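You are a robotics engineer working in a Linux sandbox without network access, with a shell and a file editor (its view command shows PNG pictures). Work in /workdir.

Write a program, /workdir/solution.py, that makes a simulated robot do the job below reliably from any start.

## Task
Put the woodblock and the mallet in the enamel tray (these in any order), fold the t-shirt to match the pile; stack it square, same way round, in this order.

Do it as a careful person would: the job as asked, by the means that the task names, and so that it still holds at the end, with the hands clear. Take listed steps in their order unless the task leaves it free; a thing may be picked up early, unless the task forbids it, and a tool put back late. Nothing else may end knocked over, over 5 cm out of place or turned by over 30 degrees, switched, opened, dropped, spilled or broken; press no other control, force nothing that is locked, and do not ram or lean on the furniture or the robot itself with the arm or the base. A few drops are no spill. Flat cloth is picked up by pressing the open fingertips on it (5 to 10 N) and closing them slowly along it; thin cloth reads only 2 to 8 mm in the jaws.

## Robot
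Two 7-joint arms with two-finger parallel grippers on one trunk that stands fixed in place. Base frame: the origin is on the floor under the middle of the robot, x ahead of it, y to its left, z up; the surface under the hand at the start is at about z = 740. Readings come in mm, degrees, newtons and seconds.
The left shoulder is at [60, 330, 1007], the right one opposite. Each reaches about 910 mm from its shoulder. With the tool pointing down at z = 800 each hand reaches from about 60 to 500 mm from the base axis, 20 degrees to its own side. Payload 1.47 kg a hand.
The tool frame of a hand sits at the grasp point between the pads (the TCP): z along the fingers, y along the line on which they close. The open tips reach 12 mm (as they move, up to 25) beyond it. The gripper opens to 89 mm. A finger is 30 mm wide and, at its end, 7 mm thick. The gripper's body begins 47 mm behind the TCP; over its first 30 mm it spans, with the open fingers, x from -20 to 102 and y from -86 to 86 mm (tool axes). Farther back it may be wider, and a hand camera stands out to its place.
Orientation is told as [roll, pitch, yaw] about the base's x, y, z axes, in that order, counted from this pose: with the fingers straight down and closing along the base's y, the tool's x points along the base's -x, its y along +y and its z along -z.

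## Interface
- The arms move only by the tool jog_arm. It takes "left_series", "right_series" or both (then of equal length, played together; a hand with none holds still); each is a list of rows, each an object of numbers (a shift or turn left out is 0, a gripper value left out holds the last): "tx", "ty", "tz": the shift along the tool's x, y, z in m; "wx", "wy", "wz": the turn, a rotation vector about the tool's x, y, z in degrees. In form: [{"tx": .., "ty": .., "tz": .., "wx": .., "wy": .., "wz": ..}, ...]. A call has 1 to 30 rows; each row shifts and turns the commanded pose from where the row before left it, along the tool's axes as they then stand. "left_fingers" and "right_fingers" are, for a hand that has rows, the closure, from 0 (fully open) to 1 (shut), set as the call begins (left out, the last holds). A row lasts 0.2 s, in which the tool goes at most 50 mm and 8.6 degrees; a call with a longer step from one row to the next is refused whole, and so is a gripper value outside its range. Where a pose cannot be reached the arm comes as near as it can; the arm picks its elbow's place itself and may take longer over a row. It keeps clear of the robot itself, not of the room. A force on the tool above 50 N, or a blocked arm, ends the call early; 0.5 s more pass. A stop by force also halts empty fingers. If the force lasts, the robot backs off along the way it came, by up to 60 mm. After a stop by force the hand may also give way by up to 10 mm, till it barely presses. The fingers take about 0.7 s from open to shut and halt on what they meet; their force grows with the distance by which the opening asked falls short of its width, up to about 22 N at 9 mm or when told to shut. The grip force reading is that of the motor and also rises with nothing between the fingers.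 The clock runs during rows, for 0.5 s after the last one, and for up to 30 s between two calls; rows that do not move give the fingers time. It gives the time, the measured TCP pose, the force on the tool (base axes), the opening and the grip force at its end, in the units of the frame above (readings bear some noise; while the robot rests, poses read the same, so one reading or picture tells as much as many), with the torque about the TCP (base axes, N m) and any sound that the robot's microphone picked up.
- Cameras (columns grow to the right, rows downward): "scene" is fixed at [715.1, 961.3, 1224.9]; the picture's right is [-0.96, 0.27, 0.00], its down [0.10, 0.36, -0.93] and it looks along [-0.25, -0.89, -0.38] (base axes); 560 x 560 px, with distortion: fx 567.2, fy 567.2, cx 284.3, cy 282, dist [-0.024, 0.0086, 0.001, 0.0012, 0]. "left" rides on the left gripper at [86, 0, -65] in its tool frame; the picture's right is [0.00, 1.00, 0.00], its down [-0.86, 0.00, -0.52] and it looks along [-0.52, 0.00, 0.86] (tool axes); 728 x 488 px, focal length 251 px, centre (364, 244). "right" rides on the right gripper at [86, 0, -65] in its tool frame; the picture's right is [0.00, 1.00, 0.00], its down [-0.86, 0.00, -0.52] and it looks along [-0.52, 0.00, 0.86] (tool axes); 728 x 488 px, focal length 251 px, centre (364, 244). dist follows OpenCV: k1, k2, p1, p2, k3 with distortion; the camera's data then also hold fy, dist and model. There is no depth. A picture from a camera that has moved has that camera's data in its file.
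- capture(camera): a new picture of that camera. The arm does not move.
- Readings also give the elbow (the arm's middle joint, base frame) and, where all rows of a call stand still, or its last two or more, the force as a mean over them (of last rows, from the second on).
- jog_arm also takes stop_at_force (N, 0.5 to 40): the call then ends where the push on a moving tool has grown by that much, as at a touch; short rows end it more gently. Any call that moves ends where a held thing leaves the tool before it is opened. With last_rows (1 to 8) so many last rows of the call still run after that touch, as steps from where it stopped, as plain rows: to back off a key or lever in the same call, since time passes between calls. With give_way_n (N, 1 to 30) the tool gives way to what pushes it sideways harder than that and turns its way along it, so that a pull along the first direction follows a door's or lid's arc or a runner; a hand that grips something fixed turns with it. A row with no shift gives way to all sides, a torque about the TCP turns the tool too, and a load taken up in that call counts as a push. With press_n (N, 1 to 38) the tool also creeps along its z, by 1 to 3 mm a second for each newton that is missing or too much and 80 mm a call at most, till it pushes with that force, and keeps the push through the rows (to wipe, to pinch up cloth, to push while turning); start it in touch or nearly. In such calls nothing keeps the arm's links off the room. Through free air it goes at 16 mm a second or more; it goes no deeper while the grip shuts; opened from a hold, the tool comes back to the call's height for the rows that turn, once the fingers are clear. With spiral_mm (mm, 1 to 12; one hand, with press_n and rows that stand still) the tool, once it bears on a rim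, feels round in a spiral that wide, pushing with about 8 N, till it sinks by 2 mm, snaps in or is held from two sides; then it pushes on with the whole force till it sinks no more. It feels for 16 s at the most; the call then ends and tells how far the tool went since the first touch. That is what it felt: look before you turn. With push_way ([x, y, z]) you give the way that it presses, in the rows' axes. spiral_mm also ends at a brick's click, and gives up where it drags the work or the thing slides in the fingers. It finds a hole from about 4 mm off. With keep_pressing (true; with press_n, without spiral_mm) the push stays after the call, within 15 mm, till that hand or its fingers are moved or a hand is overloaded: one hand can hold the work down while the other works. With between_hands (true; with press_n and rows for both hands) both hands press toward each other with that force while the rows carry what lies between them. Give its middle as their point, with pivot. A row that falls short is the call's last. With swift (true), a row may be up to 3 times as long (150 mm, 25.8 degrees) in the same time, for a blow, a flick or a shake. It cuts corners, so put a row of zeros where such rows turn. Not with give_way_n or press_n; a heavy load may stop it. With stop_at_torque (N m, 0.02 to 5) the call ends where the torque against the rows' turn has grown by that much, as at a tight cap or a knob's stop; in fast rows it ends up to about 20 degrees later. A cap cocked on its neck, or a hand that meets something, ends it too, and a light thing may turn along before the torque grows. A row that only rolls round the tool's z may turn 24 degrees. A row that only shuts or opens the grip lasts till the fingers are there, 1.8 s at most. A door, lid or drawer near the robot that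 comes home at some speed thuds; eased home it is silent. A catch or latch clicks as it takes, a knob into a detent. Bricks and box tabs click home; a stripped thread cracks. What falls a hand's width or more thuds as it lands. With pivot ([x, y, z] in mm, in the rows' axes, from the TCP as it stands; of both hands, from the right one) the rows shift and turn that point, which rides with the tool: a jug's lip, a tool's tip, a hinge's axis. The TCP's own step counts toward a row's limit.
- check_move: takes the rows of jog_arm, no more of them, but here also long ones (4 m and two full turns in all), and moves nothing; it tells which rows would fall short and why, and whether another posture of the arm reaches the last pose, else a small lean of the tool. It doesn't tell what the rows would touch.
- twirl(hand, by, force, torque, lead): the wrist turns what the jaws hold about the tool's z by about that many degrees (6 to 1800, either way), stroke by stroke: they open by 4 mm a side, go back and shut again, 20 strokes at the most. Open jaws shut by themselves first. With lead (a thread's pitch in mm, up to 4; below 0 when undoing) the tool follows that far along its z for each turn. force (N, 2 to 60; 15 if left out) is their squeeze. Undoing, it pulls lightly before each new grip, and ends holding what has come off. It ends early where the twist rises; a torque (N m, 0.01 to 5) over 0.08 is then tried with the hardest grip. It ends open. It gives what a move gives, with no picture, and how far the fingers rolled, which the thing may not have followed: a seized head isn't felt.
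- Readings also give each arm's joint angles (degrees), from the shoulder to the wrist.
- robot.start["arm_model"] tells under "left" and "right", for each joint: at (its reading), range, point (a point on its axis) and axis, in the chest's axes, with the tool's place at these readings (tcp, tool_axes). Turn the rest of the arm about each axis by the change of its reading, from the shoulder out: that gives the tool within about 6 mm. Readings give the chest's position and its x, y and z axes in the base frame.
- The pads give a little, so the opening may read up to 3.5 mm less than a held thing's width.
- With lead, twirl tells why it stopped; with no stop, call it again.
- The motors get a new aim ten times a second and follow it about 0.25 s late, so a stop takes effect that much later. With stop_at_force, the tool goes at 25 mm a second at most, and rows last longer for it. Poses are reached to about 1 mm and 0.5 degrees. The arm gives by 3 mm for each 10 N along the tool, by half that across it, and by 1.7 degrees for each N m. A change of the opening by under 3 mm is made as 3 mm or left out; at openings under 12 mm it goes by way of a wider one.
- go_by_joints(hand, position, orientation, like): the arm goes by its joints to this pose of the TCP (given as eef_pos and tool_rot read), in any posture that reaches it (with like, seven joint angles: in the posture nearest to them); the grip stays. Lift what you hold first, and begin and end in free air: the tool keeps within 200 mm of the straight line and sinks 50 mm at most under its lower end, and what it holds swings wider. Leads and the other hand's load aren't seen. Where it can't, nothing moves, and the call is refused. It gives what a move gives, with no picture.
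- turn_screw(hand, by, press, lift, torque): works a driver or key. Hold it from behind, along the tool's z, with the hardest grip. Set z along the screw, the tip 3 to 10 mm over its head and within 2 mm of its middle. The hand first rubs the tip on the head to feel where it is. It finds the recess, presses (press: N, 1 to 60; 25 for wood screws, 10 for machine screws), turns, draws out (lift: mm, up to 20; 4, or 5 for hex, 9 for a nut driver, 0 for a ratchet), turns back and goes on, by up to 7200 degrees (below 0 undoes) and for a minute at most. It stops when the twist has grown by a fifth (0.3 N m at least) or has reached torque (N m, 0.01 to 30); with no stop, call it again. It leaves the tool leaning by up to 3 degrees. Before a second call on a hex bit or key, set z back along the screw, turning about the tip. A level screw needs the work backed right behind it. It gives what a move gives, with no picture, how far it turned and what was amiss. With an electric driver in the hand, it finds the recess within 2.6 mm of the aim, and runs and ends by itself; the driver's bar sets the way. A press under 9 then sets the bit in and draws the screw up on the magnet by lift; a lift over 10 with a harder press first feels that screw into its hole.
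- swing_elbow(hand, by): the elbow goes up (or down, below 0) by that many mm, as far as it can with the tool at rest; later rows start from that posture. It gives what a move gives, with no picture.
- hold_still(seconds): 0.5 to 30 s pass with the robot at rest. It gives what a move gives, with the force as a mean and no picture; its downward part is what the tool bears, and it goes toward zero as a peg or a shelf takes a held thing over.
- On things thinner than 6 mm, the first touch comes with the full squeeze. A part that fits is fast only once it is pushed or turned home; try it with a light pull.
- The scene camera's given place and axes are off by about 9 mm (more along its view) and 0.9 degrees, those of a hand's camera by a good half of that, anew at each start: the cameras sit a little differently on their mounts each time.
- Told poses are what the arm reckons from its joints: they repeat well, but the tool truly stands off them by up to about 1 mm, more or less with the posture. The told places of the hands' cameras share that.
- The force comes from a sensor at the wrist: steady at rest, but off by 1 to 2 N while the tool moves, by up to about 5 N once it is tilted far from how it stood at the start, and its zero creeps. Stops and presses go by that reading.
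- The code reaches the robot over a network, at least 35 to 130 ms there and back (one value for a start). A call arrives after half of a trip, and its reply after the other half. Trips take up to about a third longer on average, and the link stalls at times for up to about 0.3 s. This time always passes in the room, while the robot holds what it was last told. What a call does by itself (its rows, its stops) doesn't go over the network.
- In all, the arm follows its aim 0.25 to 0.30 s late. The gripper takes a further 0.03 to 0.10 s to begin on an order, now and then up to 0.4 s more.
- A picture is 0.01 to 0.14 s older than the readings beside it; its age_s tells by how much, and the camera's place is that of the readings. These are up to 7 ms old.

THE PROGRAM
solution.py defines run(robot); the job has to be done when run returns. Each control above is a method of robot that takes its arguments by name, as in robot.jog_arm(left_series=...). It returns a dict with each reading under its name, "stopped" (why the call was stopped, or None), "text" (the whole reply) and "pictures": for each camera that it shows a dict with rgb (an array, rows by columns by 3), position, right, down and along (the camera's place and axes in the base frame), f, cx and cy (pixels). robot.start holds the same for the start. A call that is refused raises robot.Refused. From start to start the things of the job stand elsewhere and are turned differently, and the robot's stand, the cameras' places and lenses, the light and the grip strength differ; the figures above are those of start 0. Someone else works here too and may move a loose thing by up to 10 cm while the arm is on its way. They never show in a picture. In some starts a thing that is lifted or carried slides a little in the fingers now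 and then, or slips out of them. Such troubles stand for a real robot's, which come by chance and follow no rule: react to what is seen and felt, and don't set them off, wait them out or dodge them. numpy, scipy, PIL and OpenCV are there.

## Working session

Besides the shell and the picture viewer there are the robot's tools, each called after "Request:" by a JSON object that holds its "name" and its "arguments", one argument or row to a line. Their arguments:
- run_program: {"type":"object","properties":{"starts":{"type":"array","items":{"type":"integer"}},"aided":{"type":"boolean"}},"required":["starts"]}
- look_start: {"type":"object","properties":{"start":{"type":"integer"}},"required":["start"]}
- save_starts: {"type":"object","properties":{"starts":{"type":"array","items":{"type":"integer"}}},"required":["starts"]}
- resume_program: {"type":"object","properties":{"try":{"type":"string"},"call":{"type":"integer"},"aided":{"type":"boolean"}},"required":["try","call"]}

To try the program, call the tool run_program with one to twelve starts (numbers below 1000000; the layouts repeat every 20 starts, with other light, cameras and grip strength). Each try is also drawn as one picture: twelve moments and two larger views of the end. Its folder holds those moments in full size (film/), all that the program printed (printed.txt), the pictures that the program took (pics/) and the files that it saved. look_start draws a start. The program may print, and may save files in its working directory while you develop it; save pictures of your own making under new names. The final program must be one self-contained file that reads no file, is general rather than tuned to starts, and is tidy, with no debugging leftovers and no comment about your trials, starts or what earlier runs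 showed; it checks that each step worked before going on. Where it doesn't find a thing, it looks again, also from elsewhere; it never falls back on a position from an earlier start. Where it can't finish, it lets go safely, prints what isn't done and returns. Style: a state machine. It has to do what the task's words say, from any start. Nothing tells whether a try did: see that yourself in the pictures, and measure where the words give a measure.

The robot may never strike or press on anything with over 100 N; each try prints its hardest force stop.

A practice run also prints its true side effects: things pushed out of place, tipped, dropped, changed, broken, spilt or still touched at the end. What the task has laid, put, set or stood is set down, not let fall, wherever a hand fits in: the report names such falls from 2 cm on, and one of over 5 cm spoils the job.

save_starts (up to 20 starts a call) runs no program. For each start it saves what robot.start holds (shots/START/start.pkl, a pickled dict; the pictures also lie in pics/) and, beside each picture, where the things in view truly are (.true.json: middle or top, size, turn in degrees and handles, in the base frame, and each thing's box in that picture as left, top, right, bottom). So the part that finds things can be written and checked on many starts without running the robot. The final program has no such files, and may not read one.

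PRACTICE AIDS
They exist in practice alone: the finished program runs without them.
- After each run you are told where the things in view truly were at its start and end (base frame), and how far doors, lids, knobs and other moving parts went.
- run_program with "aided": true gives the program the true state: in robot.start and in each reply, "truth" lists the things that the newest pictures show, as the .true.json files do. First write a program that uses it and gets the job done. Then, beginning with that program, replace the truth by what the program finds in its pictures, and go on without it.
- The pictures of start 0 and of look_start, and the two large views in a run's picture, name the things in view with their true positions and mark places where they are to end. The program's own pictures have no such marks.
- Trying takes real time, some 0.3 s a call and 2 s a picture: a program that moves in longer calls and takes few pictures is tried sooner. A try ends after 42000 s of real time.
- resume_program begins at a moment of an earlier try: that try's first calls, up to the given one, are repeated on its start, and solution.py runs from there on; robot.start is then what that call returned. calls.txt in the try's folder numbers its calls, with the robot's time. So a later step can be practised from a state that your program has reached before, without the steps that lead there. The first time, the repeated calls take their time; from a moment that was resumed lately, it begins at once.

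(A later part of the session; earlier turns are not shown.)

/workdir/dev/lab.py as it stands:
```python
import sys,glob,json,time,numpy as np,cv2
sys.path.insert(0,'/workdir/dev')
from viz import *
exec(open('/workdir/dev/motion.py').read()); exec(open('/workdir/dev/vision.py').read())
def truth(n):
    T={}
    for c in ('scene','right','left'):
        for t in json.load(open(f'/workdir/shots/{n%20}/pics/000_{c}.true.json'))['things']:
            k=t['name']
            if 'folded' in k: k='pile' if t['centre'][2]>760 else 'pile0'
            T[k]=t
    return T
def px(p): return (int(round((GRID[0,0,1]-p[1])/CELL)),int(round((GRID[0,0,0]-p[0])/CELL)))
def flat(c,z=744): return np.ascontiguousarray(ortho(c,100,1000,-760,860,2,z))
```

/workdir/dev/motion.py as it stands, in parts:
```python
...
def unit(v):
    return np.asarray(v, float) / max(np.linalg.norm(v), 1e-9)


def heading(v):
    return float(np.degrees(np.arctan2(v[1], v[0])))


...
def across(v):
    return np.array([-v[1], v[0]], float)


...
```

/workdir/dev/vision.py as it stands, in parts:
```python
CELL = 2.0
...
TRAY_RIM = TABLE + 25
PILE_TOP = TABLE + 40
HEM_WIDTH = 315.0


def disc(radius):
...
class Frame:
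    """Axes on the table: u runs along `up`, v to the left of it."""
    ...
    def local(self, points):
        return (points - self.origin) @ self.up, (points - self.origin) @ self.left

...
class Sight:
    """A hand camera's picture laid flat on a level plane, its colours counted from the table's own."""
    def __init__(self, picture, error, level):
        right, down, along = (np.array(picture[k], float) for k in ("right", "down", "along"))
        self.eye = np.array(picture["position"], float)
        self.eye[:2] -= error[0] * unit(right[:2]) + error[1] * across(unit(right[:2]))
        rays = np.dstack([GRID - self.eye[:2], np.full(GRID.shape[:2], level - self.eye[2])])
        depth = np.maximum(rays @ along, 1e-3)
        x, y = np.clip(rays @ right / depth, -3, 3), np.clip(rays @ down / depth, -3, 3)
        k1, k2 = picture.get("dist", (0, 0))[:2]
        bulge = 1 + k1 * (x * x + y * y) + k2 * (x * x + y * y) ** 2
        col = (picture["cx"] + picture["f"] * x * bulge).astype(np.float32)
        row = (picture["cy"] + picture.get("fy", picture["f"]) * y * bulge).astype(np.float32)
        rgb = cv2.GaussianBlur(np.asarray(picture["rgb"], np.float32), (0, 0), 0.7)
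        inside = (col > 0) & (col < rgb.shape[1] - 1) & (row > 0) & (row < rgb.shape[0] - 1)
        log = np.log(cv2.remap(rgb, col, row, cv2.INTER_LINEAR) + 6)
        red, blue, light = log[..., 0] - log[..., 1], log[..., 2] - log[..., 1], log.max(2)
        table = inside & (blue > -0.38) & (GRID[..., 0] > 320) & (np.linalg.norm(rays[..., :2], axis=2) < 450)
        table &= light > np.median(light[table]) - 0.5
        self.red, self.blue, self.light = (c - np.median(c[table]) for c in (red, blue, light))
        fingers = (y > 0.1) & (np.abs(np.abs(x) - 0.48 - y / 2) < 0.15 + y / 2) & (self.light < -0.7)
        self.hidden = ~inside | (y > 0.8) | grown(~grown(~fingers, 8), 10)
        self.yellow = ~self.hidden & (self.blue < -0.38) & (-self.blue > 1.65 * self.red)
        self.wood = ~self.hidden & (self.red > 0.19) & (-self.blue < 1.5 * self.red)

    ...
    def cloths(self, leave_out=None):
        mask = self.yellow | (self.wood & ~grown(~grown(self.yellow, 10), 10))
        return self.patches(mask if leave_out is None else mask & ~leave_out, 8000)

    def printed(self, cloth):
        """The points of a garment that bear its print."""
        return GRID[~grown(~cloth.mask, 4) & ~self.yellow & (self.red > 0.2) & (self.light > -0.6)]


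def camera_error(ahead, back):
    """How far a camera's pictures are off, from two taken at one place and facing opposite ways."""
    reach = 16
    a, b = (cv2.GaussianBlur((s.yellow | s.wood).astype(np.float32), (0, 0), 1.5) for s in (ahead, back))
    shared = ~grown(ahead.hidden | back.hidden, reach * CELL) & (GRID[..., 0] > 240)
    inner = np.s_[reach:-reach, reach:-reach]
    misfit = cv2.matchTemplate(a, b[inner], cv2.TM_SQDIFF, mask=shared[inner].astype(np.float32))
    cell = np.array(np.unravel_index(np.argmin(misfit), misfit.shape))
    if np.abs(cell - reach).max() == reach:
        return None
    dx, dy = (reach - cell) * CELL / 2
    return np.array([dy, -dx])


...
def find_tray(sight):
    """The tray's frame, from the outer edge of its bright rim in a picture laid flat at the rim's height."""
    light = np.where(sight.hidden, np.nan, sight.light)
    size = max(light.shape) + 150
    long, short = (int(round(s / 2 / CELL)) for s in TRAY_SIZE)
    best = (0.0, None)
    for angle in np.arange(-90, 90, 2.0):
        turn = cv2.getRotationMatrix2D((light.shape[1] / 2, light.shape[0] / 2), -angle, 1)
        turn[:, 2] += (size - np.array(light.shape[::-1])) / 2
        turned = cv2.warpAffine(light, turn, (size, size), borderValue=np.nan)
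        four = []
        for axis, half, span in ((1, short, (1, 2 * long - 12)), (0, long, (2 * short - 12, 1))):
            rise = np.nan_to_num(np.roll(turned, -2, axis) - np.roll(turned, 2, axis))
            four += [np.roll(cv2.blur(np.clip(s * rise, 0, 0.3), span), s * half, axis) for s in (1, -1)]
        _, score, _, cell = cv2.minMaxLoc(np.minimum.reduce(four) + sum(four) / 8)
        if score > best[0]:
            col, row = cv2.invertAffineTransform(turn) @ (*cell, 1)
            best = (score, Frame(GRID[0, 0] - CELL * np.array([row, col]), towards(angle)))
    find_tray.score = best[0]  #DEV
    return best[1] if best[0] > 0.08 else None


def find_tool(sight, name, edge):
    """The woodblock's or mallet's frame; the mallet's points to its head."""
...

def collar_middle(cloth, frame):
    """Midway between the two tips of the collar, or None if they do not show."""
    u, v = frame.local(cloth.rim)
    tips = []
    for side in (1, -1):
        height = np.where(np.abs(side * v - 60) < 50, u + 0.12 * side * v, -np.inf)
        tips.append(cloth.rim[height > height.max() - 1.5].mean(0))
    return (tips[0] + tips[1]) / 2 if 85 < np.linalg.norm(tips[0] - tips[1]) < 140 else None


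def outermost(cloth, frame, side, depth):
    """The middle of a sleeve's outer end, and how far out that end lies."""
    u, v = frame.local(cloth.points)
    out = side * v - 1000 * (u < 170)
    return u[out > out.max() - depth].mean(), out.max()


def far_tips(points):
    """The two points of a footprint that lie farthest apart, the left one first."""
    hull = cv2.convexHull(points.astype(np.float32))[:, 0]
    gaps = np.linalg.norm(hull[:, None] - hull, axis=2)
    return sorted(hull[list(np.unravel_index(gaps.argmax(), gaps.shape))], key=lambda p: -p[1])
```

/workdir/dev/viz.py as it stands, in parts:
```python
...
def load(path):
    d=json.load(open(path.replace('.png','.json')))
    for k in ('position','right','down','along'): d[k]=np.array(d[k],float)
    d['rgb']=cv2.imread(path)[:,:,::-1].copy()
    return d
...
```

View /workdir/pics/a.png

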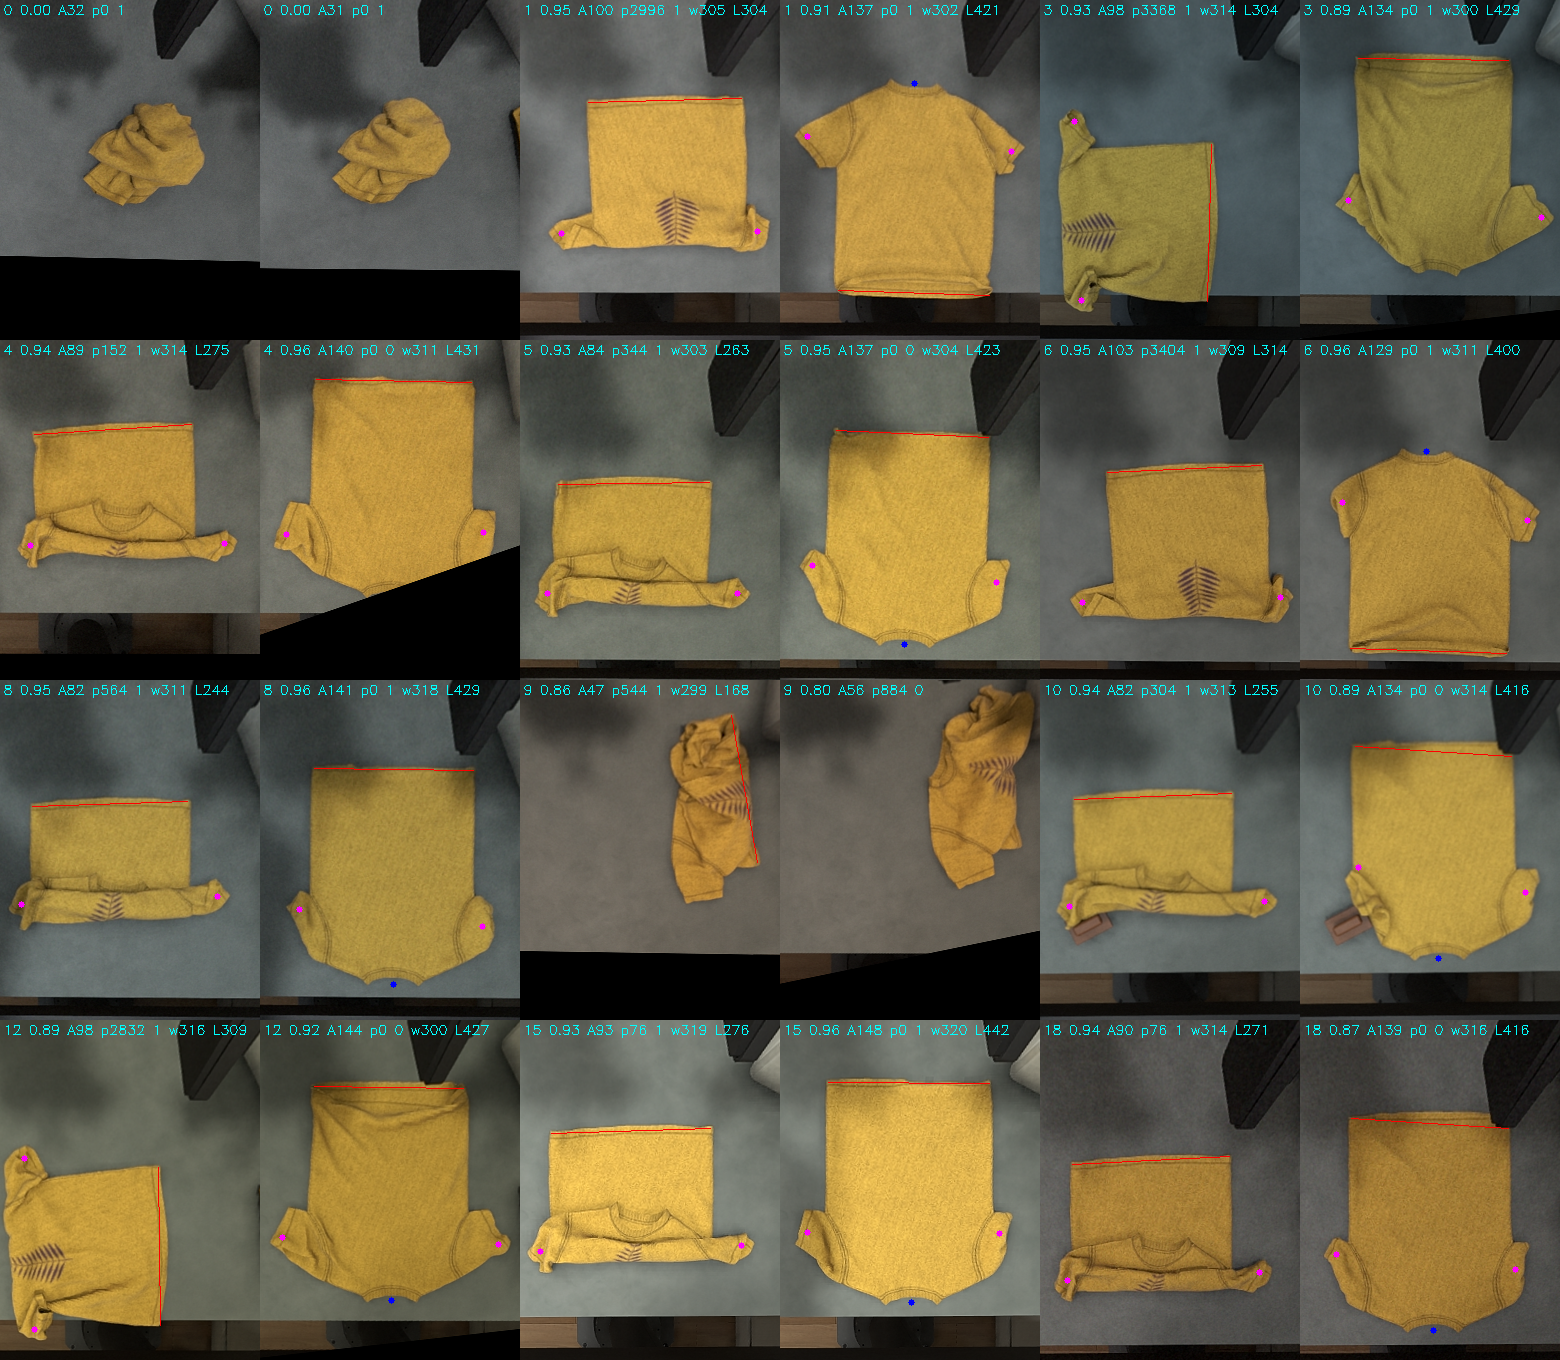

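```bash
cd /workdir; python3 - <<'EOF'
s=open('dev/vision.py').read()
s=s.replace('''        self.eye[:2] -= error[0] * unit(right[:2]) + error[1] * across(unit(right[:2]))
''','''        self.eye[:2] -= error[0] * unit(right[:2]) + error[1] * across(unit(right[:2]))
        self.eye += error[2] * along
''')
s=s.replace('''def camera_error(ahead, back):
    """How far a camera's pictures are off, from two taken at one place and facing opposite ways."""
''','''def error_along_view(pictures):
    """How far a camera sits ahead of its told place, from the gap between the open fingers in its pictures."""
    light = np.max([p["rgb"].max(2) / np.median(p["rgb"].max(2)) for p in pictures], 0)
    f, cx, cy = (pictures[0][k] for k in ("f", "cx", "cy"))
    dark = cv2.blur(light, (3, 9))[int(cy + 0.3 * f):int(cy + 0.55 * f)] < 0.5
    gap = np.min(dark[:, int(cx):].argmax(1) + dark[:, int(cx)::-1].argmax(1)) / f
    return 118 * (1 - FINGER_GAP / gap) if 0.8 < gap / FINGER_GAP < 1.35 else 0.0


def error_across_view(ahead, back):
    """How far a camera's pictures are shifted, from two taken at one place and facing opposite ways."""
''')
s=s.replace("HEM_WIDTH = 315.0\n","HEM_WIDTH = 315.0\nFINGER_GAP = 0.785\n")
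s=s.replace("best[0] > 0.08","best[0] > 0.23")
a=s.index('def collar_middle'); b=s.index('def outermost')
s=s[:a]+'''def collar_middle(cloth, frame):
    """Midway between the two tips of the collar, or None if they do not show."""
    hull = cv2.approxPolyDP(cv2.convexHull(cloth.rim.astype(np.float32)), 3, True)[:, 0]
    top = frame.local(hull)[0].max()
    middles = [(a + b) / 2 for a, b in zip(hull, np.roll(hull, 1, 0))
               if 85 < abs((a - b) @ frame.left) < 140 and frame.local((a + b) / 2)[0] > top - 16]
    return middles[0] if middles else None


def edges(cloth, frame, first, last):
    """Where a cloth's left and right edges run between two levels of the frame."""
    u, v = frame.local(cloth.points)
    bands = [v[np.abs(u - level) < 3] for level in np.arange(first, last, 6)]
    return np.array([(b.max() + 1, b.min() - 1) for b in bands if len(b)]).reshape(-1, 2)


def print_frame(sight, cloth):
    """The frame of a folded shirt, pointing to its collar, away from the print; None if no print shows."""
    marks = sight.printed(cloth)
    if len(marks) * CELL ** 2 < 500:
        return None
    offset = cloth.frame.origin - marks.mean(0)
    ways = [s * w for w in (cloth.frame.up, cloth.frame.left) for s in (1, -1)]
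    return Frame(cloth.frame.origin, max(ways, key=lambda w: w @ offset))


'''+s[b:]
open('dev/vision.py','w').write(s)
EOF
cat > dev/t3.py <<'EOF'
exec(open('/workdir/dev/lab.py').read())
from scipy.optimize import least_squares
for n in (0,1,3,4,5,6,8,9,10,12,15,18):
    T=truth(n); P=[load(f'runs/004_start{n}/pics/{k}_left.png') for k in ('000','002')]
    d=error_along_view(P)
    c=P[1]; s=Sight(c,(0,0,d),TRAY_RIM); f=find_tray(s); e=[f.origin-T['tray']['top'][:2]]
    s=Sight(c,(0,0,d),760); o=''
    for name in ('woodblock','mallet'):
        t=find_tool(s,name,190); e.append(t.frame.origin-T[name]['centre'][:2]); o+=f' {t.length:.0f}x{t.width:.0f}'
    P=[load(f'runs/004_start{n}/pics/{k}_right.png') for k in ('000','003')]
    d2=error_along_view(P); s=Sight(P[1],(0,0,d2),PILE_TOP); p=max(s.cloths(),key=lambda c:c.fill); f=print_frame(s,p)
    print(n,round(d,1),np.round(e).tolist(),f'{find_tray.score:.2f}',o,'|',round(d2,1),f'{p.length:.0f}x{p.width:.0f} fill {p.fill:.2f}',p.whole,[round(c.fill,2) for c in s.cloths()],len(s.printed(p))*4,np.round(f.origin-T['pile']['centre'][:2]),round(heading(f.up)-T['pile']['yaw']-90))
EOF
python3 dev/t3.py
```

```text
0 0.7 [[-5.0, 7.0], [-4.0, 6.0], [-4.0, 4.0]] 0.43  83x56 162x54 | 0.1 216x184 fill 0.89 False [0.72, 0.89] 1648 [-5.  7.] 0
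1 -9.6 [[-4.0, -3.0], [-1.0, -4.0], [-2.0, -4.0]] 0.43  82x55 157x61 | 5.2 217x187 fill 0.91 True [0.91, 0.72] 2532 [-1.  7.] 0
3 -1.1 [[-3.0, -5.0], [-2.0, -4.0], [-2.0, -4.0]] 0.43  83x57 155x60 | -4.9 216x184 fill 0.89 True [0.89, 0.72] 1668 [-9.  6.] 0
4 3.6 [[-5.0, 3.0], [-4.0, 2.0], [-6.0, 2.0]] 0.45  83x57 156x57 | -8.3 216x184 fill 0.89 True [0.89, 0.71] 1552 [-1. 10.] 0
5 -3.6 [[-3.0, -4.0], [-3.0, -4.0], [-3.0, -5.0]] 0.44  84x57 157x57 | -6.9 216x185 fill 0.91 True [0.91, 0.71] 2204 [3. 8.] -1
6 -3.0 [[-5.0, 2.0], [-4.0, 2.0], [-4.0, -1.0]] 0.44  83x57 165x60 | 5.8 215x187 fill 0.90 True [0.9, 0.72] 1768 [-6.  5.] 0
8 -3.0 [[6.0, -2.0], [5.0, -4.0], [4.0, -4.0]] 0.41  82x56 156x64 | 0.7 215x182 fill 0.89 True [0.89, 0.71] 1560 [-7.  8.] 0
9 2.4 [[-8.0, -4.0], [-5.0, -4.0], [-6.0, -3.0]] 0.44  83x56 157x61 | 4.7 215x187 fill 0.89 True [0.89, 0.72] 1592 [-2.  9.] 0
10 -1.1 [[-4.0, -4.0], [0.0, -5.0], [1.0, 0.0]] 0.45  82x56 160x67 | 3.6 217x186 fill 0.88 True [0.88, 0.7] 1392 [-3.  2.] -1
12 5.2 [[-9.0, 8.0], [-9.0, 8.0], [-10.0, 7.0]] 0.42  82x57 156x59 | 0.1 216x183 fill 0.89 True [0.89, 0.73] 1584 [1. 6.] 1
15 11.4 [[2.0, 6.0], [3.0, 2.0], [3.0, 4.0]] 0.42  83x57 156x61 | 0.7 217x184 fill 0.91 True [0.91, 0.71] 2016 [-4. 12.] 0
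18 4.7 [[-11.0, 2.0], [-8.0, 2.0], [-9.0, 2.0]] 0.36  82x56 160x56 | 14.3 215x183 fill 0.89 True [0.89, 0.7] 1716 [-7.  7.] 1
```

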